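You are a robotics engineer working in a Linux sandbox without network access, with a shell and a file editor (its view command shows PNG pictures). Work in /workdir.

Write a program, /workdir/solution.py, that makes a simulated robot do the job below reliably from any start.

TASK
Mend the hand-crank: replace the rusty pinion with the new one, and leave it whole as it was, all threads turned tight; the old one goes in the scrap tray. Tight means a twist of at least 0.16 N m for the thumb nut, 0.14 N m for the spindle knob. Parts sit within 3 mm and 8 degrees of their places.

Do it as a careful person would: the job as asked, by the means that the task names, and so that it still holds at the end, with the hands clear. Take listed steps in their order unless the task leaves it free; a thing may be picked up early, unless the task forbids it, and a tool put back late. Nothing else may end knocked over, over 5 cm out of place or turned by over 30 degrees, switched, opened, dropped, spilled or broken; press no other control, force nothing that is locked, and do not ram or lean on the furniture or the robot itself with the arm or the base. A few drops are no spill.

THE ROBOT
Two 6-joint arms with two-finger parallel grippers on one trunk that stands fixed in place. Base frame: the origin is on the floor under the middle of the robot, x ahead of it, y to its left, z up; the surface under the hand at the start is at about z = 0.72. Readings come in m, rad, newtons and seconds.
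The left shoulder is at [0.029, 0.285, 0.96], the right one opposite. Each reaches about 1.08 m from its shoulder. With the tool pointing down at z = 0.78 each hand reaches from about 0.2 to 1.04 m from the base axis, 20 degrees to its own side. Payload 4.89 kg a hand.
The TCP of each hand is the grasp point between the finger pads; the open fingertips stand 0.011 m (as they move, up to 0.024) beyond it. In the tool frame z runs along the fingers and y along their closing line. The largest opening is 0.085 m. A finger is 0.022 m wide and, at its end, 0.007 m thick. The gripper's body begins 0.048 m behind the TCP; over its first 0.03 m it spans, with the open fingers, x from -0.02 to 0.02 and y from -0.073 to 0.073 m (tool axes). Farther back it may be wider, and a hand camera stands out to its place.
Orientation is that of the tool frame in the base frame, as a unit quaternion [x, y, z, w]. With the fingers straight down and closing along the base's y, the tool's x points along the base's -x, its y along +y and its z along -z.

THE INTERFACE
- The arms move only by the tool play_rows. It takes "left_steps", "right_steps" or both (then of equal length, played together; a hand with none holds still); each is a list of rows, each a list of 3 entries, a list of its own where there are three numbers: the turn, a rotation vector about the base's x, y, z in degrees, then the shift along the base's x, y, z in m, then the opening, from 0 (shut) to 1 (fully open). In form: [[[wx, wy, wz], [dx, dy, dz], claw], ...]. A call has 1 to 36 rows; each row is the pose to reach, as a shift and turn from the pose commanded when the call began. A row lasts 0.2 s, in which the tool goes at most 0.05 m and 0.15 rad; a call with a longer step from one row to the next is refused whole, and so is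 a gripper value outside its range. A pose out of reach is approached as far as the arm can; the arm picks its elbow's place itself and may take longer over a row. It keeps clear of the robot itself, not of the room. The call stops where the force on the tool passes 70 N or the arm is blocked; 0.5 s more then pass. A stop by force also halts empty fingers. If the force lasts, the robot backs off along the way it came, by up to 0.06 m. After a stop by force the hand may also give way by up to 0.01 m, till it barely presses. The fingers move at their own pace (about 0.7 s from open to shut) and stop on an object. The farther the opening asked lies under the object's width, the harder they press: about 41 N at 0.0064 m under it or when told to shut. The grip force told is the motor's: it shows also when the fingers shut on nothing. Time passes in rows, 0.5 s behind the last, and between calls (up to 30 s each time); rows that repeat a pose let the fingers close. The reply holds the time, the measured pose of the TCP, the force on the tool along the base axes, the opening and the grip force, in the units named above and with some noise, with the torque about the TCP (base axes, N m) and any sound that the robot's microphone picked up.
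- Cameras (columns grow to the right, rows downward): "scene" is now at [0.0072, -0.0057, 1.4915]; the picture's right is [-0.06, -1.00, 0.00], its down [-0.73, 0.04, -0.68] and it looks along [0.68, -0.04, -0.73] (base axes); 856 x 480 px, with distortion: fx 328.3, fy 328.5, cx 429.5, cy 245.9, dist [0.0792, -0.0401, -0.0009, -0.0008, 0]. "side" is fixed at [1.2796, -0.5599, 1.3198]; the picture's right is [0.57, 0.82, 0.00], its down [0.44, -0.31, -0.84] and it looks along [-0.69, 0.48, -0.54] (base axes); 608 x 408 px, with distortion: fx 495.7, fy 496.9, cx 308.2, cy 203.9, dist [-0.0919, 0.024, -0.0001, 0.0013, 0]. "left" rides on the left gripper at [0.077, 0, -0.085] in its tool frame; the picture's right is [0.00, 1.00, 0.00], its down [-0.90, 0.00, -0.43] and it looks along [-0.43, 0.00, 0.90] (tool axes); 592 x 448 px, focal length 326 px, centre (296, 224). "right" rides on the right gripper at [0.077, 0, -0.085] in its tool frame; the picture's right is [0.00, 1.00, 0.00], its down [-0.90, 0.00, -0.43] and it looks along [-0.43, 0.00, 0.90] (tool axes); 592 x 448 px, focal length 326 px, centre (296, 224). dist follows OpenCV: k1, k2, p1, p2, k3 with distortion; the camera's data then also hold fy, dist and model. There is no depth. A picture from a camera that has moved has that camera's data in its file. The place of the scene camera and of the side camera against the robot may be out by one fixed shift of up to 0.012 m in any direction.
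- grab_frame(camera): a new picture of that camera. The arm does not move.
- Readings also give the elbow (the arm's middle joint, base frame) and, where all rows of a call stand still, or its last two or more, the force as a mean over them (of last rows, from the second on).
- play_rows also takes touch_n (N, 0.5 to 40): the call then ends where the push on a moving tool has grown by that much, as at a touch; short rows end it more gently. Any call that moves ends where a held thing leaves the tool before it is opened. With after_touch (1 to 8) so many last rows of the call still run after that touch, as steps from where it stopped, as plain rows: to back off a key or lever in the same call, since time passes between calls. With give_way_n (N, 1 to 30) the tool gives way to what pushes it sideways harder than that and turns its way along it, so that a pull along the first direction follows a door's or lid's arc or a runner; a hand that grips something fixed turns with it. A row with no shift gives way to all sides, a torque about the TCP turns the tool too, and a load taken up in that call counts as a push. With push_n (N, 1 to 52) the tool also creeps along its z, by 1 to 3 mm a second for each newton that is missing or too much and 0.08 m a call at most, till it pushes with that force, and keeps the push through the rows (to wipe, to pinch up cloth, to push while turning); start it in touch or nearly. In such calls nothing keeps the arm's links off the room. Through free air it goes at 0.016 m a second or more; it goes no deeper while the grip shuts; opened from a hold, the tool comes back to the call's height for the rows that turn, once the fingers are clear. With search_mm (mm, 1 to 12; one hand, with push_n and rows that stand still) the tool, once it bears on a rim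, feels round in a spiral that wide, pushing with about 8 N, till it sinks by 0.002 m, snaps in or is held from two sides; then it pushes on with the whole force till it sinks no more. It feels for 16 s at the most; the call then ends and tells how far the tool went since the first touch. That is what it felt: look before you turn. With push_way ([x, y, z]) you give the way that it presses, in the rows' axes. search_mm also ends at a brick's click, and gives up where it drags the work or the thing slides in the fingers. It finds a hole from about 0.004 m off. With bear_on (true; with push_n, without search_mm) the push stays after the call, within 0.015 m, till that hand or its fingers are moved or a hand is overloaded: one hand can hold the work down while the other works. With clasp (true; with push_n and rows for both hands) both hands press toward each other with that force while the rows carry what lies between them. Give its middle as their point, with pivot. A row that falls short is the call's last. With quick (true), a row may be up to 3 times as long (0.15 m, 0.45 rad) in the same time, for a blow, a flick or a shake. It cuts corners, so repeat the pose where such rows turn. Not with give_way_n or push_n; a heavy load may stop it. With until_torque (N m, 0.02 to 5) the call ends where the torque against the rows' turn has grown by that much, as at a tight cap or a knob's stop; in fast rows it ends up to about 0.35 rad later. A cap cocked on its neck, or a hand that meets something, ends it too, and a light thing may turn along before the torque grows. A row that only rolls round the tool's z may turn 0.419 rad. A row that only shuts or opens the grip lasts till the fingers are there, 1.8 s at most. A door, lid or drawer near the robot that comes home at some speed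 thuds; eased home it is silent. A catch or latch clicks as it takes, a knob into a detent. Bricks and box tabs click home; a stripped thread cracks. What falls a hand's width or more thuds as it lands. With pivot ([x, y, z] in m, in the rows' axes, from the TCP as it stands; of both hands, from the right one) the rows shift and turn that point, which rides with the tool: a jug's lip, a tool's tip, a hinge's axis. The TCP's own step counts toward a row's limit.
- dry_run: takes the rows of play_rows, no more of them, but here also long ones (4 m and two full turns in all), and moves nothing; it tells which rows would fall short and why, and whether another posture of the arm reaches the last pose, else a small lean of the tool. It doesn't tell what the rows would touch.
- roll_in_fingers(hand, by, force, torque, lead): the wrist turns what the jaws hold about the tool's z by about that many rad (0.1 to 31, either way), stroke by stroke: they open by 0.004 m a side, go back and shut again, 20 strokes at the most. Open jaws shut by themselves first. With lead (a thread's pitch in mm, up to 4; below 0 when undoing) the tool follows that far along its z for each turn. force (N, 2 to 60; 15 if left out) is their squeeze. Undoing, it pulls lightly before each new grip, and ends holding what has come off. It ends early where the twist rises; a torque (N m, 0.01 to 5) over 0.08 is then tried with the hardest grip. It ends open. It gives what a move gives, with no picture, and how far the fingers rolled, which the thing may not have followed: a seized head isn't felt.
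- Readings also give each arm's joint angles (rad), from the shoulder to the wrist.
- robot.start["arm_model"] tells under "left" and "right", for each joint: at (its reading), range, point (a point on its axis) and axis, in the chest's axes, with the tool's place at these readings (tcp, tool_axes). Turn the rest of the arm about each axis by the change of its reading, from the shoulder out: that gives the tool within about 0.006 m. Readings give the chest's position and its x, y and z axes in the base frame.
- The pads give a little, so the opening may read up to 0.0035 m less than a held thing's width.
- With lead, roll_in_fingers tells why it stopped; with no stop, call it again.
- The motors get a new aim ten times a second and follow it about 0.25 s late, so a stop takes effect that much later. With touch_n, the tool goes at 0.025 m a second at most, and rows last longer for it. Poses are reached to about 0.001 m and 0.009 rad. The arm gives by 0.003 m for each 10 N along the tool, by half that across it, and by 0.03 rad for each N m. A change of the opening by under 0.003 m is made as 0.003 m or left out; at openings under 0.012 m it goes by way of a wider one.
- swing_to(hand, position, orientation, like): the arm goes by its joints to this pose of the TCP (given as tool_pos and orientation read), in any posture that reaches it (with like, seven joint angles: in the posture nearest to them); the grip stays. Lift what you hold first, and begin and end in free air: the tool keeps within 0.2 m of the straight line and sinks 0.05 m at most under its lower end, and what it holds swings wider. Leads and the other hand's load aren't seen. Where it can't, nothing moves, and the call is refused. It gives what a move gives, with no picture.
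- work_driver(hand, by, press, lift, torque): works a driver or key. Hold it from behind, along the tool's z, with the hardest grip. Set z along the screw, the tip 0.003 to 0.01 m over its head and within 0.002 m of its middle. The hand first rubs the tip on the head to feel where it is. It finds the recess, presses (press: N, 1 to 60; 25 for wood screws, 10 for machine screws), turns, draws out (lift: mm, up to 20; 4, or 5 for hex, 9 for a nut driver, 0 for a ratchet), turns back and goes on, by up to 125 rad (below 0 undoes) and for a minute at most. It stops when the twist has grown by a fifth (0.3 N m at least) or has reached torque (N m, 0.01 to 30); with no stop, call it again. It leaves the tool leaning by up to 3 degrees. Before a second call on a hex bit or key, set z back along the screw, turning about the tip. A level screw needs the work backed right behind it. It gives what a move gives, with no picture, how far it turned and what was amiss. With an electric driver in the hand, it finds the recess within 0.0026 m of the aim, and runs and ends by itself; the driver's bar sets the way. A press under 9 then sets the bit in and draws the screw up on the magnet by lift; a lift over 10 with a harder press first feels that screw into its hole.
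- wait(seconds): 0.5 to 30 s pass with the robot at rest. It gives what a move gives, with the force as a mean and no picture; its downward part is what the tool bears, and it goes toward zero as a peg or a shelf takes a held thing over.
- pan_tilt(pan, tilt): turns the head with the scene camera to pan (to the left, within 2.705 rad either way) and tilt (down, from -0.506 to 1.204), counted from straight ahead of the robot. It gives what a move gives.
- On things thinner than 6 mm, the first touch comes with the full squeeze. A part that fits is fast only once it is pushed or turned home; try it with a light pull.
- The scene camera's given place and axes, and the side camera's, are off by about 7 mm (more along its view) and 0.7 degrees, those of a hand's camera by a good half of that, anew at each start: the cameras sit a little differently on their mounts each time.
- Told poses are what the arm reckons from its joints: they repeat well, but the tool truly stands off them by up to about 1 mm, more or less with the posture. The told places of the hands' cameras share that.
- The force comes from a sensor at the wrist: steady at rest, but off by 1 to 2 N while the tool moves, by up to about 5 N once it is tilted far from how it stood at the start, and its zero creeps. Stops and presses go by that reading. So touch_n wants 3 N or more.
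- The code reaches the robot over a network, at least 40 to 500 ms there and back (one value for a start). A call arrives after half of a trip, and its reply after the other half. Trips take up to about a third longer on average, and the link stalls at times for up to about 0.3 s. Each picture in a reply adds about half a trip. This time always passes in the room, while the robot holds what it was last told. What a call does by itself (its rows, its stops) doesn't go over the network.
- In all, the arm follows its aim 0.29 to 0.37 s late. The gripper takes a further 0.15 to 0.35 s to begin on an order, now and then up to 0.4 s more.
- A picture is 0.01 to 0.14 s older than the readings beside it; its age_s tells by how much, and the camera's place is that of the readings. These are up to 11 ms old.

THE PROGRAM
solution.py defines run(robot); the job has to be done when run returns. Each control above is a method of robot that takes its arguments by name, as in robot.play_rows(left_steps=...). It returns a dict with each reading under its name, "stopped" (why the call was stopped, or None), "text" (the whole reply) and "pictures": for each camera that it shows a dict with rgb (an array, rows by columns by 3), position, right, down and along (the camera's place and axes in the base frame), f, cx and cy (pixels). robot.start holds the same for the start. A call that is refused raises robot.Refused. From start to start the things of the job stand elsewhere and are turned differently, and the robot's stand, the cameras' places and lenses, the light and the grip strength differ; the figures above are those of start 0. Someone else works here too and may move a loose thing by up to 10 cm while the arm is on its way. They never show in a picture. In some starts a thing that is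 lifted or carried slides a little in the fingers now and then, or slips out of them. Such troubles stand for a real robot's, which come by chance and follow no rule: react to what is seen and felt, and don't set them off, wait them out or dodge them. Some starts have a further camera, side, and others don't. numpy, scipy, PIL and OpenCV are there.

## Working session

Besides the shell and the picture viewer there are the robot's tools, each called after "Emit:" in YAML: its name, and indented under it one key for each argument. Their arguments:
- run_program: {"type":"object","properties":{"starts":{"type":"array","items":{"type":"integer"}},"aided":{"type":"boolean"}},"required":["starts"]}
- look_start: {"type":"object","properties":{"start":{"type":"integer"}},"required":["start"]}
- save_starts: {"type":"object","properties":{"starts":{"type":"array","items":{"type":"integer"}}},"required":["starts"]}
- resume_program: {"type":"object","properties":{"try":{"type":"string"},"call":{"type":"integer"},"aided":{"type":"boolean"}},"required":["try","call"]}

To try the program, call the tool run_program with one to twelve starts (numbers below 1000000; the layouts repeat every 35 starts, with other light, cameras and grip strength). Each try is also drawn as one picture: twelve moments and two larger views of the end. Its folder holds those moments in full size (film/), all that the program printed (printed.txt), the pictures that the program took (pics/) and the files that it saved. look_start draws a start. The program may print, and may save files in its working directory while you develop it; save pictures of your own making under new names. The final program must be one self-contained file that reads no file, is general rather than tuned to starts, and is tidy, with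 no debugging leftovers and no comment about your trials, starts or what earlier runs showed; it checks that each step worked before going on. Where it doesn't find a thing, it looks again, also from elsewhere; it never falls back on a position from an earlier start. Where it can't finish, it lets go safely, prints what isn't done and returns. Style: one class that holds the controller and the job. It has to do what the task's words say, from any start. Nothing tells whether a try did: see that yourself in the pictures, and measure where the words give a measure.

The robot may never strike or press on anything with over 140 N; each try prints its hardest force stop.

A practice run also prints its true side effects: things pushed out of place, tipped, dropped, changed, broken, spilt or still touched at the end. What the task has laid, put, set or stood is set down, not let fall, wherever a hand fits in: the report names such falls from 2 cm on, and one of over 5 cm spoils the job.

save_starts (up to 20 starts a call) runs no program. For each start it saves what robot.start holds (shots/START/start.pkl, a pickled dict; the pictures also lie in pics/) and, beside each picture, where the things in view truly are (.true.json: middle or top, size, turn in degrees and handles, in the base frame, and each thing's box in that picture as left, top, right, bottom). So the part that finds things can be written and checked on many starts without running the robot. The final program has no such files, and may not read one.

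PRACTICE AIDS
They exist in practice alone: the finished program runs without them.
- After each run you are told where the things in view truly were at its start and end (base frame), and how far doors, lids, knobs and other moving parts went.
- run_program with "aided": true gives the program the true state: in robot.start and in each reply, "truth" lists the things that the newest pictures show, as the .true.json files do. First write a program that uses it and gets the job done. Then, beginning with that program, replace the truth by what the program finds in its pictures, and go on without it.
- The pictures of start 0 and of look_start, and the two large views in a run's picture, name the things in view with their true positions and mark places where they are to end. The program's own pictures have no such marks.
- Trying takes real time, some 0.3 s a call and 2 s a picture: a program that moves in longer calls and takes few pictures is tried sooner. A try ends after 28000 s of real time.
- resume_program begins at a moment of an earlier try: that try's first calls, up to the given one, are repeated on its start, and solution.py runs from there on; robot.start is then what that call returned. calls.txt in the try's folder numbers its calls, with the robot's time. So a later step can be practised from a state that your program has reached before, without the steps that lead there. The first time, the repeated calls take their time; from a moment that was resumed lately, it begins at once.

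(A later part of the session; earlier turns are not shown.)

```bash
cd /workdir && cat src/d_look.py
```

```text
    # ---- Looking ----

    def picture(self, camera=None):
        camera = camera or self.side
        self.call('wait', seconds=0.8)
        shot = self.robot.grab_frame(camera=camera)['pictures'][camera]
        screens = moved(self.hand, fingers(self.reading('finger_gap')))[1]
        return make_view(shot, self.mount.get(camera, np.eye(4)), screens)

    def look_round(self, point, ways, slant):
        """Pictures of a point from those of the (turn, lean, distance) ways that the arm can manage."""
        self.opening[self.side] = WIDE_OPEN
        heading, views = self.posture(shift(*point)).heading, []
        for yaw, tip, distance in ways:
            options = [(abs(aside) / 30 + back * 20 + higher * 20,
                        shift(z=higher) @ shift(*point) @ turn(z=heading) @ shift(-back) @ turn(z=yaw + aside)
                        @ turn(y=-tip) @ shift(*apply(turn(y=-slant), distance * UP) - CAMERA))
                       for aside in (-20, 0, 20) for back in (0, 0.02, 0.04, 0.07, 0.1, 0.14) for higher in (0, 0.04)]
            try:
                hand = self.choose(options, WIDE_OPEN)
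            except RuntimeError:
                continue
            self.travel(hand)
            views.append(self.picture())
        return views

    def find_board(self):
        """The felt board, as the head camera shows it."""
        for pan, tilt in ((0, 0.8), (0.4, 0.9), (-0.4, 0.9), (0, 1.1), (0, 0.5)):
            self.call('pan_tilt', pan=pan, tilt=tilt)
            view = self.picture('scene')
            ground = shift(0.8, 0, self.felt)
            cells = apply(ground, lattice(0.6, 0.01))
            pixels, shown = project(view, cells)
            green = greenness(sample(view.lab, pixels)[0]) * shown
            middles = cells[green > 0.5 * np.percentile(green, 95)] - ground[:3, 3]
            near_green = KDTree(middles).query(cells - ground[:3, 3], 250)[0][:, -1] < 0.15
            if near_green.any():
                board, quality = locate([view], BOARD, [ground @ turn(z=yaw) for yaw in range(-135, 45, 3)],
                                        cells[near_green] - ground[:3, 3], 0.01, (9, 9, 9, 1, 1, 3))
                if quality > SURE:
                    self.board = shift(*board[:2, 3], self.felt) @ turn(z=yaw_of(board))
                    return
        raise RuntimeError('the felt board is nowhere to be seen')

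    def overview(self, point):
        """A picture of the board's whole width from high up, as nearly abreast of a point as can be."""
        self.opening[self.side] = WIDE_OPEN
        along = apply(inv(self.board), point)[0]
        options = [(abs(x - along) * 10, self.board @ shift(x, -0.055, 0.33) @ turn(z=90))
                   for x in np.arange(-0.3, 0.31, 0.02)]
        self.travel(self.choose(options, WIDE_OPEN))
        return self.picture()

    def find_large(self, name, spot):
        """Look for the crank or the tray from above, from one place after another."""
        offsets = lattice(BOARD_SIZE[0], 0.01)
        offsets = offsets[np.abs(offsets[:, 1]) < BOARD_SIZE[1]] @ self.board[:3, :3].T
        poses = [self.board @ turn(z=yaw) for yaw in range(0, 360, 10)]
        for along in (0, 0.15, -0.15, 0.3, -0.3):
            point = self.lookout.get(name, self.board[:3, 3]) + along * self.board[:3, 0]
            view = self.overview(point)
            pose = spot([view], poses, offsets)
            if pose is not None:
                self.at[name], self.lookout[name] = pose, point
                return view
        raise RuntimeError(f'the {name} is nowhere to be seen')

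    def find_tray(self):
        def spot(views, poses, offsets):
            pose, quality = locate(views, TRAY, poses[:len(poses) // 2], offsets, 0.01, FLAT)
            return pose if quality > CERTAIN else None

        return self.find_large('tray', spot)

    def find_crank(self):
        """Find the crank as a whole or, where something lies on it, by its plate alone."""
        def spot(views, poses, offsets):
            crank = self.crank()
            pose, quality = locate(views, crank, poses, offsets, 0.01, FLAT)
            if quality > (CERTAIN if 'cover' in self.mounted else SURE) and (
                    'cover' in self.mounted or abs(yaw_of(inv(self.at['plate']) @ pose)) < 120):
                return pose
            poses = [self.at['plate'] @ turn(z=yaw) for yaw in range(-12, 13, 4)]
            pose, quality = locate(views, (BASE[0], crank[1]), poses, lattice(0.02, 0.004), 0.004, FLAT)
            return pose if quality > 0.76 and 'plate' in self.lookout else None

        return self.find_large('plate', spot)

    def map_surroundings(self, view):
        """Note what the arm must stay off: the leaflet's slope behind the board and whatever lies beyond its ends."""
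        stand = self.board @ shift(y=BOARD_SIZE[1] + 0.05)
        offsets = lattice(0.12, 0.008)
        offsets = offsets[np.abs(offsets[:, 1]) < 0.03] @ self.board[:3, :3].T
        leaflet, quality = locate([view], LEAFLET, [stand @ turn(z=yaw) for yaw in range(-18, 19, 3)], offsets,
                                  0.008, FLAT, 0.6)
        leaflet = leaflet if quality > SURE / 2 else stand
        slope = leaflet @ shift((inv(leaflet) @ stand)[0, 3]) @ LEAFLET_SHEET
        sheet = np.mgrid[-0.32:0.33:0.02, 0:0.33:0.02, 0.015:0.016].reshape(3, -1).T
        ends = np.mgrid[BOARD_SIZE[0] + 0.03:0.6:0.02, -0.2:0.21:0.02, 0.09:0.1].reshape(3, -1).T
        self.surroundings = np.vstack([apply(slope, sheet), apply(self.board, ends), apply(self.board, ends * (-1, 1, 1))])

    def calibrate(self):
        """Find how the hand's camera truly sits, from pictures of the crank taken all round it."""
        crank, plate = self.crank(), self.at['plate']
        ways = ((150, 0, 0.23), (75, 0, 0.23), (40, 22, 0.23), (0, 0, 0.3), (-40, 22, 0.23), (-150, 0, 0.23),
                (-75, 0, 0.23))
        views = self.look_round(apply(plate, 0.023 * UP), ways, 15)
        sightings = [(view, *locate([view], crank, [plate], lattice(0.03, 0.003, (-0.01, 0, 0.01)), 0.003,
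                                    (5, 5, 8, 1, 1, 3))) for view in views]
        sightings = [(view, inv(view.camera) @ pose) for view, pose, quality in sightings if quality > SURE]
        if len(sightings) < 5:
            raise RuntimeError('the crank is not where it was')
        points = crank[0][::40, 0]

        def changed(numbers):
            return shift(*numbers[:3] * MM) @ turn(*numbers[3:6]), plate @ shift(*numbers[6:9] * MM) @ turn(z=numbers[9])

        def misses(numbers):
            mount, pose = changed(numbers)
            return np.ravel([apply(inv(view.camera @ mount) @ pose, points) - apply(seen, points)
                             for view, seen in sightings]) / MM

        solution = least_squares(misses, np.zeros(10))
        if np.std(solution.fun) > 0.8:
            raise RuntimeError('the pictures of the crank disagree')
        mount, plate = changed(solution.x)
        views = [view for view, _ in sightings]
        told = views[0].camera
        for view in views:
            view.camera = view.camera @ mount
        self.at['plate'] = fit(views, crank, plate, (5, 5, 3, 0, 0, 3), (3, 3, 2, 2, 2, 2), (5, 5, 5, 1, 1, 1))
        self.mount[self.side] = inv(told) @ views[0].camera
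        self.board[2, 3] = self.at['plate'][2, 3]

    def past_load(self, view):
        """A view with the held part counted among what hides the room."""
        load = moved(self.pose_of(self.held), SHAPES[self.held])[1] if self.held else []
        return SimpleNamespace(**{**vars(view), 'screens': view.screens + load})

    def follow_crank(self, view):
        """Make sure of the plate's place from a close picture."""
        views = [self.past_load(view)]
        pose, quality = locate(views, self.crank(), [self.at['plate']], lattice(0.006, 0.002), 0.002, FLAT, 0.08)
        if quality < SURE:
            raise RuntimeError('the crank is not where it was')
        self.at['plate'] = pose
        self.at['plate'] = fit(views, self.on_crank('plate'), pose, (1, 1, 0, 0, 0, 1), (2, 2, 2))

    def follow_mounted(self, views, name, play, turns=(0,), heights=(0.0,)):
        """Measure how a part sits on the crank; tell its match."""
        poses = [self.pose_of(name) @ turn(z=yaw) for yaw in turns]
        pose, quality = locate(views, self.on_crank(name), poses, lattice(0, 1, heights), 0.001, play)
        if quality > SURE:
            self.mounted[name] = inv(self.at['plate']) @ pose
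        return quality

    def follow_loose(self, name):
        """Make sure of a loose part's place from a close picture."""
        piece, view = PARTS[name], self.picture()
        turns = (-10, 0, 10) if piece.keyed else (0,)
        pose, quality = locate([view], piece.shape, [self.at[name] @ turn(z=yaw) for yaw in turns],
                               lattice(0.0045, 0.0015), 0.0015, (3, 3, 0, 0, 0, 5 * piece.keyed))
        if quality < SURE:
            self.lose(name, 'is not where it was')
        self.at[name] = pose

    def has_colour(self, views, name, pose):
        """Whether what is seen at a pose has the colour of the part."""
        piece = PARTS[name]
        if not piece.hue:
            return True
        points = apply(pose, (piece.points + piece.middle) / 2)
        light, red, yellow = np.vstack([sample(view.lab, project(view, points)[0])[0] for view in views]).mean(0)
        coloured = np.hypot(red, yellow) > 0.15 * (light + 16)
        return coloured and piece.hue[0] < np.degrees(np.arctan2(yellow, red)) < piece.hue[1]

    def off_board(self, points):
        """How far outside the board's outline points are; below zero within it."""
        return (np.abs(apply(inv(self.board), points)[..., :2]) - BOARD_SIZE).max(-1)

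    def changes(self, view):
        """Where an overview differs from the one taken before the current step."""
        if self.before is None or not np.allclose(view.camera, self.before.camera, atol=0.015):
            return np.zeros(view.lab.shape[:2], bool)
        places = cast_all(view, self.felt + 0.03)
        pixels = project(self.before, places.reshape(-1, 3))[0].reshape(*places.shape[:2], 2)
        was, now = (cv2.GaussianBlur(lab, (0, 0), 2) for lab in (sample(self.before.lab, pixels), view.lab))
        return norm(now - was, axis=2) > 7

    def strange(self, view):
        """Where a picture shows neither felt nor table."""
        light = view.lab[..., :1] + 16
        tone, off = np.dstack([np.log(light) / 0.5, view.lab[..., 1:] / light / 0.14]), self.off_board(cast_all(view, self.felt))
        felt, table = (norm(tone - np.median(tone[where], 0), axis=2) < 1 for where in (off < 0, abs(off - 0.025) < 0.02))
        return ~felt & ~(table & (off > -0.01))

    def clues(self, view):
        """Lines of sight to what has changed, or lies about unexplained: on each, where a part's middle may be."""
        eye, solids, lines = view.camera[:3, 3], self.things()[1], []
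        for mask, anywhere in ((self.changes(view), True), (self.strange(view), False)):
            for pixel in blobs(mask)[:, None]:
                ray = np.vstack([cast(view, pixel, self.felt + height) for height in np.arange(-0.002, 0.13, 0.003)])
                lowest = hidden(ray, eye, solids, 0 if anywhere else 0.004).sum()
                line = ray[lowest:lowest + 6]
                if (len(line) and (anywhere or not lowest) and project(view, line)[1].all()
                        and self.off_board(line[0]) < (0.3 if anywhere else 0.11)
                        and norm((self.surroundings - line[0])[:, :2], axis=1).min() > 0.015):
                    lines.append(line)
        return lines

    def inspect(self, name, line):
        """Look closely round a line of places for a part, however it lies; tell its pose and match."""
        piece = PARTS[name]
        small = piece.sides == 8
        reach, step, distance = (0.012, 0.002, 0.16) if small else (0.04, 0.004, 0.21)
        views = self.look_round(line.mean(0), [(yaw, 0, distance) for yaw in (100, 0, -100)], 26)
        for view in views:
            view.screens = view.screens + self.things()[1]
        offsets = (line[::1 if small else 2, None] + lattice(reach, step)).reshape(-1, 3)
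        best = None, 0
        for turns in ways_to_lie(piece) if len(views) > 1 else ():
            pose, quality = locate(views, piece.shape, [lying @ shift(*-piece.middle) for lying in turns],
                                   offsets, step, FREE)
            if quality > best[1] and self.has_colour(views, name, pose):
                best = pose, quality
            if best[1] > CERTAIN and not small:
                break
        return best

    def find(self, name, view):
        """Find a lost part, beginning with an overview: wherever there is a clue, on its pin, or where it last was."""
        piece, last = PARTS[name], self.lost[name]
        on_pin = apply(self.at['plate'] @ piece.seat, piece.middle + lattice(0, 1, np.linspace(0, piece.entry, 9)))
        below = lattice(0, 1, np.arange(0, 0.024, 0.003)) + (*last[:2], self.felt)
        best, visited = (None, SURE), [-UP]
        for along in (0, -0.2, 0.2):
            view = self.overview(last + along * self.board[:3, 0]) if along else view
            lines = sorted(self.clues(view), key=lambda line: norm((line[0] - last)[:2])
                           + (not self.has_colour([view], name, shift(*line.mean(0) - piece.middle))))
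            for line in lines[:5] + [on_pin, below]:
                if best[1] < CERTAIN and norm(visited - line[0], axis=1).min() > 0.008:
                    visited.append(line[0])
                    best = max(best, self.inspect(name, line), key=lambda entry: entry[1])
            if best[0] is not None:
                return self.note(name, best[0])
        raise RuntimeError(f'the {name} is nowhere to be seen')

    def in_tray(self, view):
        """Whether something of a pinion's size covers the tray's red floor."""
        floor = np.mgrid[-0.048:0.049:0.002, -0.036:0.037:0.002, 0.016:0.017]
        pixels, shown = project(view, apply(self.at['tray'], floor.reshape(3, -1).T))
        red = -greenness(sample(view.lab, pixels)[0])
        rusty = shown & (red > 0.1) & (red < 0.7 * np.median(red[shown]))
        return ndimage.uniform_filter(rusty.reshape(floor.shape[1:3]) * 1.0, 9, mode='constant').max() > 0.55

    def free_spot(self, name, view):
        """A pose for a part on free felt near the crank, with room kept for the larger parts."""
        cell = 0.005
        grid = np.mgrid[-BOARD_SIZE[0]:BOARD_SIZE[0]:cell, -BOARD_SIZE[1]:BOARD_SIZE[1]:cell, 0:1][..., 0]
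        cells = apply(self.board, grid.reshape(3, -1).T)
        pixels, shown = project(view, cells)
        green = sample(ndimage.minimum_filter(cv2.GaussianBlur(greenness(view.lab), (0, 0), 1), 3), pixels)[0]
        free = shown & (green > 0.45 * np.percentile(green[shown], 70))
        if name in self.at and abs(self.at[name][2, 3] - self.felt) < 0.003:
            free |= hidden(cells, view.camera[:3, 3], moved(self.at[name], SHAPES[name])[1], 0.007)
        free &= ~hidden(cells, view.camera[:3, 3], self.things(name)[1], 0)
        spots = cells.reshape(*grid.shape[1:], 3)[::2, ::2].reshape(-1, 3)
        waiting = [other for other in ('cover', 'crank arm') if other in self.mounted and 'new pinion' not in self.mounted]
        for other in waiting + [name]:
            piece = PARTS[other]
            gap = open_round(piece.width)
            room = ndimage.distance_transform_edt(np.pad(free.reshape(grid.shape[1:]), 1))[1:-1, 1:-1] * cell
            tips = apply(piece.grip, [(0, gap / 2 + 0.008, 0), (0, -gap / 2 - 0.008, 0)])
            outline = np.vstack([piece.shape[0][::12, 0], tips])
            options = []
            for yaw in yaw_of(self.board) + np.arange(0, 360, 30):
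                places = apply(inv(self.board), spots[:, None] + apply(turn(z=yaw), outline))
                margin = ndimage.map_coordinates(room, ((places[..., :2] + BOARD_SIZE) / cell).T, order=1).min(0)
                cost = 3 * norm(spots - self.at['plate'][:3, 3], axis=1) + 3 * np.maximum(1 - margin / 0.032, 0)
                options += [(cost[i], shift(*spots[i]) @ turn(z=yaw) @ piece.grip) for i in np.flatnonzero(margin > 0.009)]
            spot = self.choose(options, gap, other) @ inv(piece.grip)
            if other == name:
                return spot
            taken = KDTree(apply(spot, outline)[:, :2])
            free = free & (taken.query(cells[:, :2])[0] > 0.01)
```

```bash
cd /workdir && cat src/e_job.py
```

```text
    # ---- Handling parts ----

    def grip_on(self, name):
        """The best of the proper ways to hold a part as it now lies, in the part's frame."""
        piece, pose = PARTS[name], self.pose_of(name)
        options = [(0, pose @ turn(z=360 * i / piece.sides) @ piece.grip) for i in range(piece.sides)]
        options.append((1, pose @ piece.grip @ turn(z=180)))
        return inv(pose) @ self.choose(options, open_round(piece.width), name)

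    def reach_for(self, grasp, width, aside=np.zeros(3)):
        """Bring the open fingers down round a part, or down aside of it and then round it."""
        self.set_gap(open_round(width))
        beside = shift(*aside) @ grasp
        self.glide(beside @ shift(z=0.03), 0.01)
        if self.feel(beside, 0.003) > 0.003:
            self.failed.append(grasp)
            raise RuntimeError('something is in the way of the fingers')
        self.settle(beside)
        if aside.any():
            self.glide(grasp, 0.0006, touch_n=5)

    def hold(self, name, pose, width):
        """Shut the fingers on a part that is at a pose."""
        self.set_gap(0)
        if abs(self.reading('finger_gap') - width) > 0.0045:
            self.failed.append(self.hand)
            self.lose(name, 'is not between the fingers')
        self.forget(name)
        self.held, self.in_hand, self.held_width = name, inv(self.hand) @ pose, self.reading('finger_gap')

    def release(self):
        """Open the fingers and draw them back along the tool."""
        aside = np.zeros(3)
        if self.held:
            aside = self.pose_of(self.held)[:3, :3] @ PARTS[self.held].aside
            self.note(self.held, self.pose_of(self.held))
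        self.set_gap(min(self.reading('finger_gap') + 0.012, WIDE_OPEN))
        if aside.any():
            self.glide(shift(*aside) @ self.hand, 0.002)
        self.glide(self.hand @ shift(z=HOVER), 0.008)
        self.set_gap(WIDE_OPEN)

    def roll(self, name, way, torque):
        """Turn a threaded part by some strokes, on (way 1) or off (way -1); tell why that stopped."""
        stopped = self.call('roll_in_fingers', hand=self.side, by=25 * way, lead=PARTS[name].pitch * way, force=22,
                            torque=torque)
        self.opening[self.side] = self.reading('finger_gap')
        if 'nothing' in stopped or 'left the tool' in stopped:
            self.lose(name, 'is no longer between the fingers')
        return stopped

    def unscrew(self, name):
        """Undo a threaded part and keep hold of it."""
        piece = PARTS[name]
        home = self.at['plate'] @ piece.seat @ piece.grip
        for _ in range(6):
            if 'come off' in self.roll(name, -1, BREAK_LOOSE):
                return self.hold(name, self.hand @ inv(piece.grip) @ shift(z=-0.0015), piece.width)
            height = min(self.hand[2, 3], home[2, 3] + piece.entry)
            self.glide(shift(*home[:2, 3], height) @ turn(z=yaw_of(self.hand)))
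        self.lose(name, 'has not come off its thread')

    def tighten(self, name):
        """Run a threaded part down until the twist has risen to what is tight."""
        piece = PARTS[name]
        home = self.at['plate'] @ piece.seat @ piece.grip
        for _ in range(6):
            before = self.hand[2, 3]
            if 'torque' in self.roll(name, 1, TIGHT):
                return
            height = max(before - 2.6 * piece.pitch * MM, home[2, 3])
            self.glide(shift(*home[:2, 3], height) @ turn(z=yaw_of(self.hand)))
        self.lose(name, 'has not come tight')

    def reach_on_crank(self, name):
        """Look once more from close by and bring the fingers round a part on its pin."""
        piece, grip = PARTS[name], self.grip_on(name)
        self.travel(shift(z=HOVER + piece.entry) @ self.pose_of(name) @ grip)
        view = self.picture()
        self.follow_crank(view)
        if name == 'crank arm':
            self.follow_mounted([view], name, (0.5, 0.5, 1, 6, 2, 5), range(-30, 31, 5))
        pose = self.pose_of(name)
        self.reach_for(pose @ grip, piece.width, pose[:3, :3] @ piece.aside)

    def take_from_crank(self, name):
        """Undo a part if it is threaded, and lift it off its pin."""
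        piece = PARTS[name]
        self.reach_on_crank(name)
        if piece.pitch:
            self.unscrew(name)
            return self.rise(0.012)
        pose, seat = self.pose_of(name), self.at['plate'] @ piece.seat
        self.hold(name, pose, piece.width)
        level = shift(*seat[:2, 3], pose[2, 3] + 0.002) @ turn(z=yaw_of(pose)) @ inv(self.in_hand)
        self.glide(level, 0.002)
        clear = shift(z=max(seat[2, 3] + piece.entry - pose[2, 3], 0) + 0.005) @ level
        if self.glide(clear, 0.004, touch_n=10) and self.glide(clear, 0.002, touch_n=10):
            self.glide(level, 0.004, touch_n=10)
            self.lose(name, 'sticks on its pin')

    def pick_up(self, name):
        """Take a loose part by its proper grip and lift it; stand it up first if that can't be had."""
        piece = PARTS[name]
        try:
            grip = self.grip_on(name) if tilt_of(self.at[name]) < 50 else None
        except RuntimeError:
            grip = None
        if grip is None:
            self.stand_up(name)
            grip = self.grip_on(name)
        self.travel(self.at[name] @ grip @ shift(z=HOVER))
        self.follow_loose(name)
        pose = self.at[name]
        self.reach_for(pose @ grip, piece.width, pose[:3, :3] @ piece.aside)
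        self.hold(name, pose, piece.width)
        self.measure_hold(self.picture())
        self.rise(0.02)

    def stand_up(self, name):
        """With a leaning hand, bring a part that lies fallen over or far off to the free spot, upright."""
        piece, pose = PARTS[name], self.at[name]
        if not piece.waist:
            raise RuntimeError(f'the {name} cannot be taken as it lies')
        middle, width, tilt = apply(pose, np.array(piece.waist[:3]) * MM), piece.waist[3] * MM, tilt_of(pose)
        ground = apply(pose, piece.points)[:, 2].min()
        headings = [np.degrees(np.arctan2(pose[1, 2], pose[0, 2]))] if 12 < tilt < 168 else range(0, 360, 15)
        options = []
        for towards, tip, way_round in product(headings, range(-45, 51, 5), (0, 180)):
            hand = (shift(*middle) @ turn(z=towards) @ turn(y=tip) @ shift(-0.006 * np.sin(np.radians(tip)), 0, 0.016)
                    @ turn(z=way_round))
            lift = max(ground + 0.0015 - apply(hand, fingertips(width))[:, 2].min(), 0)
            options.append((abs(tilt - tip) / 30, shift(z=lift) @ hand))
        grasp = self.choose(options, open_round(width), name)
        self.travel(grasp @ shift(z=HOVER))
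        self.reach_for(grasp, width)
        self.hold(name, pose, width)
        self.rise(0.03)
        spot, options = self.refuge, []
        for yaw, tip in product(range(0, 360, 15), range(-50, 51, 5)):
            pose = turn(z=yaw) @ turn(y=tip) @ self.in_hand
            hand = shift(*(apply(spot, piece.middle) - apply(pose, piece.middle))) @ pose @ inv(self.in_hand)
            askew = abs(wrap(yaw_of(pose) - yaw_of(spot), 180)) * (piece.sides == 1)
            options.append((tilt_of(pose) / 20 + askew / 20, self.resting(hand, self.felt)))
        self.set_down(self.choose(options, open_round(width)))
        self.lose(name, 'has been stood up')

    def measure_hold(self, view):
        """See how the part sits between the fingers."""
        piece, frame = PARTS[self.held], self.hand @ shift(*self.in_hand[:3, 3])
        in_frame = inv(frame) @ self.pose_of(self.held)
        turns = (-10, 0, 10) if piece.shape is PINION else (0,)
        pose, quality = locate([view], moved(in_frame, piece.shape), [frame @ turn(z=yaw) for yaw in turns],
                               lattice(0.004, 0.001) @ frame[:3, :3].T, 0.001, (2, 2, 0, 0, 0, 8 * piece.keyed))
        if quality > SURE:
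            self.in_hand = inv(self.hand) @ pose @ in_frame

    def resting(self, hand, height):
        """A hand pose raised or lowered until the load, or a fingertip, is at a height."""
        return shift(z=height - apply(hand, self.load())[:, 2].min()) @ hand

    def set_down(self, hand):
        """Carry the held part to a hand pose, lower it until it stands and let go."""
        self.travel(shift(z=0.018) @ hand)
        if self.feel(hand, beyond=0.008) > 0.014:
            self.failed.append(hand)
        self.release()

    def lay_aside(self):
        piece = PARTS[self.held]
        spin = yaw_of(piece.grip @ self.in_hand) * (piece.sides == 8)
        self.set_down(self.refuge @ turn(z=spin) @ inv(self.in_hand))

    def insert(self, name):
        """Put the held part over its pin and lower it home, or onto the start of its thread."""
        piece, gear = PARTS[name], yaw_of(self.mounted['gear'])
        seat = piece.seat @ turn(z={'new pinion': -3 * gear, 'crank arm': gear}.get(name, 0))
        turns = range(0, 360, 30) if piece.sides == 8 else (0,)
        options = [(0, self.at['plate'] @ seat @ turn(z=yaw) @ inv(self.in_hand)) for yaw in turns]
        hand = self.choose(options, min(piece.width + 0.012, WIDE_OPEN))
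        seat = inv(self.at['plate']) @ hand @ self.in_hand
        self.travel(shift(z=piece.entry + 0.03) @ hand)
        view, in_hand, plate = self.picture(), self.in_hand, self.at['plate']
        self.measure_hold(view)
        if self.droop() or norm((self.in_hand - in_hand)[:3, 3]) > 0.0015:
            raise RuntimeError(f'the {name} has slid in the fingers')
        self.follow_crank(view)
        if name == 'cover':
            # It hides too much of the crank for this picture to better the earlier one.
            if norm((self.at['plate'] - plate)[:3, 3]) > 0.003:
                raise RuntimeError('the crank is not where it was')
            self.at['plate'] = plate
        self.work_home(self.at['plate'] @ seat)

    def work_home(self, seat):
        """Lower the held part along its pin; where it bears on something too soon, try a little to each side."""
        name, piece = self.held, PARTS[self.held]
        over = shift(z=piece.snug + 0.004) @ seat @ inv(self.in_hand)
        if self.feel(over, 0.003) > 0.003:
            raise RuntimeError(f'something is in the way of the {name}')
        if piece.pitch:
            self.settle(over)
            self.feel(shift(z=-0.004) @ over, 0.0006, 0.003)
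            return self.note(name, self.pose_of(name))
        for x, y, yaw in FEELING_ROUND:
            home = seat @ shift(x * MM, y * MM) @ turn(z=yaw * piece.slack) @ inv(self.in_hand)
            self.settle(shift(z=self.hand[2, 3] - home[2, 3]) @ home)
            if self.feel(home, beyond=0.002) < 0.003:
                return
            self.rise(0.003)
            if self.droop():
                break
        raise RuntimeError(f'the {name} does not go home')

    def is_home(self, name):
        """Whether a part is down on its seat: a threaded one is felt for with shut fingers, any other looked at."""
        piece, view = PARTS[name], self.picture()
        self.mounted[name] = shift(*piece.seat[:3, 3]) @ turn(z=yaw_of(self.mounted[name]))
        self.follow_crank(view)
        if piece.pitch:
            top = apply(self.pose_of(name), (2 * piece.middle[2] + tip_length(0)) * UP)
            self.set_gap(0)
            proud = self.feel(shift(*top) @ turn(z=yaw_of(self.hand)), beyond=0.004)
            self.rise()
            self.set_gap(WIDE_OPEN)
            return abs(proud) < 0.003
        quality = self.follow_mounted([view], name, (0.5, 0.5, 3, 1, 1, 3), heights=np.arange(0, 0.012, 0.001))
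        return quality > SURE and self.mounted[name][2, 3] < piece.seat[2, 3] + 0.005

    # ---- The job ----

    def prepare(self):
        """Find the crank, the tray and the new pinion."""
        for self.side in OUTWARD:
            self.park()
        self.find_board()
        self.at = {'plate': self.board.copy()}
        self.mounted = {name: PARTS[name].seat for name in (*OVER_THE_PINION, 'rusty pinion')}
        self.mounted['gear'] = shift(SPINDLE * MM, 0, 0.016)
        self.map_surroundings(self.find_crank())
        self.lookout['plate'] = self.at['plate'][:3, 3]
        self.choose_arm()
        view = self.find_crank()
        self.board = fit([view], BOARD, self.board, (15, 15, 0, 0, 0, 3), (12, 8, 5, 3, 2))
        self.map_surroundings(view)
        self.find_tray()
        self.lookout['tray'] = self.at['tray'][:3, 3]
        self.lost['new pinion'] = self.at['plate'][:3, 3]
        self.find('new pinion', view)

    def spare_reach(self, plate, side=None):
        return min(self.posture(plate @ piece.seat @ piece.grip, side).spare for piece in PARTS.values())

    def choose_arm(self):
        """Change to the other arm if that reaches the crank better, and true up the working arm's camera."""
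        spare = {side: self.spare_reach(self.at['plate'], side) for side in OUTWARD}
        if spare[self.side] < min(max(spare.values()), 0.025):
            self.park()
            self.side = max(spare, key=spare.get)
            self.find_crank()
        if self.side not in self.mount:
            self.calibrate()

    def draw_near(self):
        """Slide the crank by its knob or spindle until the arm reaches all of its parts with ease."""
        plate = self.at['plate']
        outline = apply(plate, PLATE[0][::4, 0])
        others = KDTree(self.things('plate', *self.mounted)[0][len(BOARD[0]):, 0, :2])
        overhang = max(self.off_board(outline).max(), 0)
        ways = (way for way in sorted(lattice(0.14, 0.004), key=norm)
                if self.off_board(outline + way).max() <= overhang
                and others.query((outline + way)[:, :2])[0].min() > 0.008
                and self.spare_reach(shift(*way) @ plate) > 0.022)
        way = next(ways, None)
        if way is None:
            raise RuntimeError('there is no room to bring the crank within reach')
        knob = PARTS['knob']
        grip = inv(plate) @ self.choose([(0, plate @ knob.seat @ turn(z=yaw) @ knob.grip) for yaw in range(0, 360, 45)],
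                                        open_round(knob.width), 'knob')
        self.travel(shift(z=HOVER) @ plate @ grip)
        self.follow_crank(self.picture())
        self.reach_for(self.at['plate'] @ grip, knob.width)
        self.set_gap(0)
        for move in (0.002 * UP, way, -0.002 * UP):
            self.glide(shift(*move) @ self.hand, 0.002, rest=1)
        self.release()

    def survey(self, name):
        """Look the board over before a step: have the crank in reach, the part found and a free spot for it."""
        view = self.find_crank()
        if self.spare_reach(self.at['plate']) < 0.015:
            self.choose_arm()
            if self.spare_reach(self.at['plate']) < 0.015:
                self.draw_near()
            view = self.find_crank()
        if name in self.lost:
            self.find(name, view)
        self.before = view
        self.refuge = self.free_spot(name, view)

    def take(self, name):
        if name in self.mounted:
            self.take_from_crank(name)
        else:
            self.pick_up(name)

    def stands_on_felt(self, name):
        pose = self.pose_of(name)
        return tilt_of(pose) < 5 and abs(pose[2, 3] - self.felt) < 0.003

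    def take_off(self, name):
        """Take a part off the crank, or from wherever else it lies amiss, and lay it on the felt."""
        self.survey(name)
        if not self.stands_on_felt(name):
            self.take(name)
            self.lay_aside()
            self.at[name] = shift(*self.at[name][:2, 3], self.felt) @ turn(z=yaw_of(self.at[name]))
            self.follow_loose(name)

    def over_tray(self):
        """The hand pose that stands the held part in the tray, leaning as little as the reach allows."""
        tray, middle = self.at['tray'], apply(self.in_hand, PARTS[self.held].middle)
        heading, options = self.posture(tray).heading, []
        for tip in range(0, 56, 5):
            for aside, roll in product(range(-60, 61, 15) if tip else (0,), (0, 90, -90)):
                hand = turn(z=heading + aside) @ turn(y=-tip) @ turn(z=roll)
                hand = self.resting(shift(*-apply(hand, middle)) @ hand, 0)
                cost = tip / 25 + abs(aside) / 200 + (tip > 20 and not roll)
                options += [(cost + np.hypot(x, y) * 20, shift(*apply(tray, (x, y, 0.004))) @ hand)
                            for x in (-0.024, -0.012, 0, 0.012, 0.024) for y in (-0.012, 0, 0.012)]
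        return self.choose(options, PARTS[self.held].width + 0.012)

    def scrap(self, name):
        """Stand a part in the scrap tray, unless it is seen to be there."""
        if self.in_tray(self.find_tray()) and name not in self.mounted:
            return self.forget(name)
        self.survey(name)
        self.take(name)
        for _ in range(3):
            self.travel(shift(z=HOVER) @ self.over_tray())
            tray = self.at['tray']
            poses = [tray @ turn(z=yaw) for yaw in range(-90, 90, 6)]
            pose, quality = locate([self.past_load(self.picture())], TRAY, poses, lattice(0.11, 0.004), 0.004, FLAT)
            if quality < SURE:
                raise RuntimeError('the tray is not where it was')
            self.at['tray'] = pose
            if norm((pose - tray)[:3, 3]) < 0.01:
                break
        self.set_down(self.over_tray())
        if not self.in_tray(self.find_tray()):
            self.lose(name, 'is not in the tray')
        self.forget(name)

    def put_on(self, name):
        """Put a part on its seat, tighten it if it is threaded, and see that it is home."""
        piece = PARTS[name]
        self.survey(name)
        if name not in self.mounted:
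            if not self.stands_on_felt(name):
                self.take_off(name)
            if 'cover' not in self.mounted:
                view, = self.look_round(self.pose_of('gear')[:3, 3], [(0, 0, 0.2)], 15)
                self.follow_crank(view)
                self.follow_mounted([view], 'gear', (0.3, 0.3, 0, 0, 0, 3), (-3, 0, 3))
            self.pick_up(name)
            self.insert(name)
        elif piece.pitch:
            self.reach_on_crank(name)
        else:
            self.travel(self.pose_of(name) @ self.grip_on(name) @ shift(z=HOVER))
        if piece.pitch:
            self.tighten(name)
        self.release()
        if not self.is_home(name):
            self.take_off(name)
            raise RuntimeError(f'the {name} was not down on its seat')

    def let_go(self):
        """Lay down what is held, and get the hand clear."""
        for _ in range(3):
            try:
                self.rise(0.01)
                return self.lay_aside() if self.held else self.release()
            except (RuntimeError, self.robot.Refused):
                continue

    def attempt(self, step, *arguments):
        """Do a step, beginning it again after a mishap; tell what is wrong if it can't be done."""
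        for _ in range(TRIES):
            try:
                step(*arguments)
                return None
            except (RuntimeError, self.robot.Refused) as mishap:
                trouble = str(mishap)
                self.let_go()
        return trouble

    def mend(self):
        steps = {'find the crank, the tray and the new pinion': (self.prepare,),
                 **{f'take off the {name}': (self.take_off, name) for name in OVER_THE_PINION},
                 'scrap the rusty pinion': (self.scrap, 'rusty pinion'),
                 **{f'put on the {name}': (self.put_on, name) for name in ('new pinion', *OVER_THE_PINION[::-1])}}
        for number, step in enumerate(steps.values()):
            trouble = self.attempt(*step)
            if trouble:
                print(f'Stopped because {trouble}. Not done: {", ".join(list(steps)[number:])}.')
                break
        self.attempt(self.park)


def run(robot):
    CrankMender(robot).mend()
```

```bash
cd /workdir && cat build.sh keep.sh sl.sh; cat dev/spy.py; cat dev/lib.py dev/off.py dev/ed.py; ls dev data; df -h . | tail -1
```

```text
#!/bin/bash
cd /workdir; cat src/a_geom.py src/a_see.py src/b_shapes.py src/b_parts.py src/c_move.py src/d_look.py src/e_job.py > solution.py
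[ "$1" = dev ] && cat dev/spy.py >> solution.py
[ -n "$2" ] && cat $2 >> solution.py
python3 -m py_compile solution.py && wc -l solution.py
#!/bin/bash
# keep.sh NNN : copy a batch's logs and pictures to data/rNNN
for r in runs/$1_start*; do s=${r##*start}; d=data/r$((10#$1))/$s; mkdir -p $d; cp -r $r/pics $r/shots.pkl $r/log.txt $r/calls.txt $d/ 2>/dev/null; done; du -sh data | cut -f1; date
#!/bin/bash
# sl.sh dir from to : part of a log, shortened
sed -n "/$2/,/$3/p" data/$1/log.txt | sed -E 's/ w[0-9]+ / /; s/stopped in row ([0-9]+) \((left|right) hand\): the force on the tool changed.*/TOUCH \1/; s/; the commanded.*//; s/ [0-9.]+s$//; s/^ +//; s/  +/ /g' | cut -c1-${4:-170}


# ======== development logging ========
import json, pickle, sys, time, traceback
_w0 = time.time()
_log = open('log.txt', 'w')
def log(*a): _log.write(' '.join(str(x) for x in a) + '\n'); _log.flush()
def ps(p): return '(%.1f %.1f %.1f y%.1f t%.1f)' % (*(p[:3, 3] * 1000), yaw_of(p), tilt_of(p))
_NAMES = {id(v): k for k, v in dict(BOARD=BOARD, LEAFLET=LEAFLET, TRAY=TRAY, PINION=PINION, COVER=COVER, ARM=ARM, KNOB=KNOB, NUT=NUT).items()}
_locate = locate
def locate(views, shape, poses, offsets, step, play, *a):
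    t = time.process_time(); r = _locate(views, shape, poses, offsets, step, play, *a); f = sys._getframe(1)
    log('    locate', f.f_code.co_name, _NAMES.get(id(shape), f.f_locals.get('name', '')), ps(r[0]), 'q=%.2f' % r[1], 'd', ps(inv(poses[len(poses) // 2]) @ r[0]) if len(offsets) < 200 else '', '%.1fs' % (time.process_time() - t))
    return r
TRUE = {'knob': ('spindle knob', (0, 0, .0075)), 'crank arm': ('crank arm', (0, .0295, .022)), 'rear nut': ('thumb nut', (0, 0, .006)), 'front nut': ('thumb nut', (0, 0, .006)), 'cover': ('gear cover', (.013, 0, .0145)),
        'rusty pinion': ('rusty pinion', (0, 0, .0115)), 'new pinion': ('new pinion', (0, 0, .0115)), 'plate': ('crank back plate', (0, 0, .042)), 'gear': ('large gear', (0, 0, .029)), 'tray': ('scrap tray', (0, 0, .011))}
class Spy(CrankMender):
    shots = []; notes = []
    def call(s, control, **k):
        try:
            return super().call(control, **k)
        finally:
            r = s.state
            if control != 'wait' or r['stopped'] or 'heard' in r['text']:
                f = sys._getframe(1); names = []
                while f and f.f_code.co_name not in ('attempt', 'mend', 'run'):
                    if f.f_code.co_name not in ('play', 'glide', 'call'): names.append(f.f_code.co_name)
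                    f = f.f_back
                extra = [l[:150] for l in r['text'].split('\n') if not l.startswith(('left', 'right', 'clock', 'chest', 'head'))]
                log('  t%.0f w%.0f %s %s F%s g%.1f/%.0f' % (r['clock'], time.time() - _w0, '<'.join(names[:2]), ps(s.hand), s.reading('contact_force'), s.reading('finger_gap') * 1000, s.reading('grasp_force')), ' / '.join(e for e in extra if 'played' not in e or r['stopped']))
    def picture(s, camera=None):
        grab = s.robot.grab_frame; got = {}
        class R:
            def __getattr__(_, n): return getattr(robot0, n)
            def grab_frame(_, **k): got.update(grab(**k)); return got
        robot0, s.robot = s.robot, R()
        try: v = super().picture(camera)
        finally: s.robot = robot0
        tr = got.get('truth') or []; out = []
        for n in [*s.at, *s.mounted] + ([s.held] if s.held else []):
            c = [t for t in tr if t['name'] == TRUE[n][0] and 'centre' in t]
            if not c: continue
            p = s.pose_of(n); m = apply(p, TRUE[n][1]); t = min(c, key=lambda t: norm(np.array(t['centre']) - m)); d = (np.array(t['centre']) - m) * 1000
            dy = wrap(t['yaw'] - yaw_of(p), 30 if 'pinion' in n else 180 if n == 'tray' else 360) * (n not in PARTS or PARTS[n].keyed)
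            if np.abs(d).max() > (4 if n == 'tray' else 1.6) or abs(dy) > 2 or abs(t['tilt'] - tilt_of(p)) > 2 or n == s.held: out.append('%s%s dy%.0f tilt%d' % (n, np.round(d, 1), dy, t['tilt']))
        for n in s.lost:
            out += ['LOST %s %s tilt%d' % (n, t['centre'], t['tilt']) for t in tr if t['name'] == TRUE[n][0] and 'centre' in t]
        log('   PIC', len(s.shots), sys._getframe(1).f_code.co_name, '; '.join(out) if s.side in s.mount else '')
        s.shots.append(dict(by=sys._getframe(1).f_code.co_name, cam=v.camera.copy(), truth=tr, hand=s.hand, gap=s.reading('finger_gap'), vars=pickle.dumps({k: x for k, x in vars(s).items() if k not in ('robot', 'state', 'before')})))
        return v
    def attempt(s, step, *a):
        log('STEP', step.__name__, *[x for x in a if isinstance(x, str)])
        def wrapped(*a):
            try: return step(*a)
            except Exception as e:
                log('TROUBLE', e); s.notes.append('t%.0f %s: %s' % (s.state['clock'], step.__name__, e)); raise
        return super().attempt(wrapped, *a)
def run(robot):
    m = Spy(robot); t = time.process_time(); w = time.time()
    try: m.mend()
    except Exception: log(traceback.format_exc()); print('CRASH', traceback.format_exc()[-200:])
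    finally:
        pickle.dump(m.shots, open('shots.pkl', 'wb')); print('cpu %.0f wall %s+%.0f' % (time.process_time() - t, time.strftime('%H:%M:%S', time.gmtime(_w0)), time.time() - _w0), m.notes)
import sys; sys.path.insert(0,'/workdir')
from types import SimpleNamespace
for f in('a_geom','a_see','b_shapes','b_parts'): exec(open(f'/workdir/src/{f}.py').read())
import json,glob,pickle,time,truth
def handof(st,side):
    p=shift(*st[side+'_tool_pos']); p[:3,:3]=Rotation.from_quat(st[side+'_orientation']).as_matrix(); return p@turn(y=180)
def readshot(f):
    c=json.load(open(f[:-4]+'.json')); c['rgb']=cv2.imread(f)[:,:,::-1].copy(); return c
def draw(v,items,scale=1,crop=None,text=None):
    im=cv2.resize(v.rgb[:,:,::-1],None,fx=scale,fy=scale,interpolation=cv2.INTER_CUBIC); al=[]
    for sh,p in items:
        P,D,w=facing_edges(v,sh,p); uv,ok=project(v,P); al.append(uv[ok])
        for q,ww in zip(uv[ok],w[ok]): cv2.circle(im,tuple(np.round(((q+0.5)*scale-0.5)*8).astype(int)),5 if scale<2 else 8,(255,255,0) if ww>0.35 else (255,0,255),-1,cv2.LINE_AA,3)
    if crop and sum(map(len,al)):
        al=np.vstack(al); c=(al.min(0)+al.max(0))/2*scale; r=int(((al.max(0)-al.min(0)).max()/2+10)*scale)
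        im=cv2.resize(cv2.getRectSubPix(im,(2*r,2*r),tuple(c)),(crop,crop),interpolation=cv2.INTER_AREA)
    elif crop: im=cv2.resize(im,(crop,crop))
    if text: cv2.putText(im,text,(4,16),0,0.5,(0,255,255),1,cv2.LINE_AA)
    return im
def sheet(ims,cols,out='/workdir/m0.png'):
    ims=list(ims)+[ims[0]*0]*(-len(ims)%cols); cv2.imwrite(out,np.vstack([np.hstack(ims[i:i+cols]) for i in range(0,len(ims),cols)]))
def loadrun(d):
    """views (with the mount the program used) + spy records of a run folder"""
    recs=pickle.load(open(d+'/shots.pkl','rb')); files=[f for f in sorted(glob.glob(d+'/pics/*.png'),key=lambda f:int(f.split('/')[-1].split('_')[0])) if '/000_' not in f][-len(recs):]
    for r,f in zip(recs,files): r['file']=f; r['vars']=pickle.loads(r['vars'])
    return recs
def viewof(r):
    v=make_view(readshot(r['file']),np.eye(4),moved(r['hand'],fingers(r['gap']))[1]); v.told=v.camera.copy(); v.camera=r['cam'].copy(); return v
def ps(p): return '(%.1f %.1f %.1f y%.1f t%.1f)' % (*(p[:3, 3] * 1000), yaw_of(p), tilt_of(p))
# offline harness: the real class on recorded pictures
exec(open('/workdir/dev/lib.py').read())
exec(''.join(open(f'/workdir/src/{f}.py').read() for f in ('c_move','d_look','e_job')))
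def mender(r):
    m=object.__new__(CrankMender); m.lost={}; m.before=None; m.lookout={}; m.surroundings=-UP[None]; vars(m).update(pickle.loads(pickle.dumps(r['vars']))); return m
def true(r,n): return [t for t in r['truth'] if t['name']==n and 'centre' in t]
def sub(p, a, b):
    p='/workdir/src/'+p+'.py' if '.' not in p else p
    s=open(p).read(); assert s.count(a)==1, (p, a, s.count(a)); open(p,'w').write(s.replace(a,b))
def between(p, a, b, new):
    p='/workdir/src/'+p+'.py' if '.' not in p else p
    s=open(p).read(); i=s.index(a); j=s.index(b,i) if b else len(s); open(p,'w').write(s[:i]+new+s[j:])
data:
cal
model
r17
r18
r20
r21
set21.pkl

dev:
base.py
collect.py
dimdefs.py
dims.py
e1.py
e10.py
e11.py
e2.py
e3.py
e4.py
e5.py
e6.py
e7.py
e8.py
e9.py
ed.py
eng.py
episodes.py
lib.py
mkset.py
off.py
showset.py
spy.py
t_board.py
t_cal.py
t_clue.py
t_find.py
vis.py
x_drop.py
x_prep.py
x_small.py
/dev/vda        252G  6.3G   75G   8% /
```

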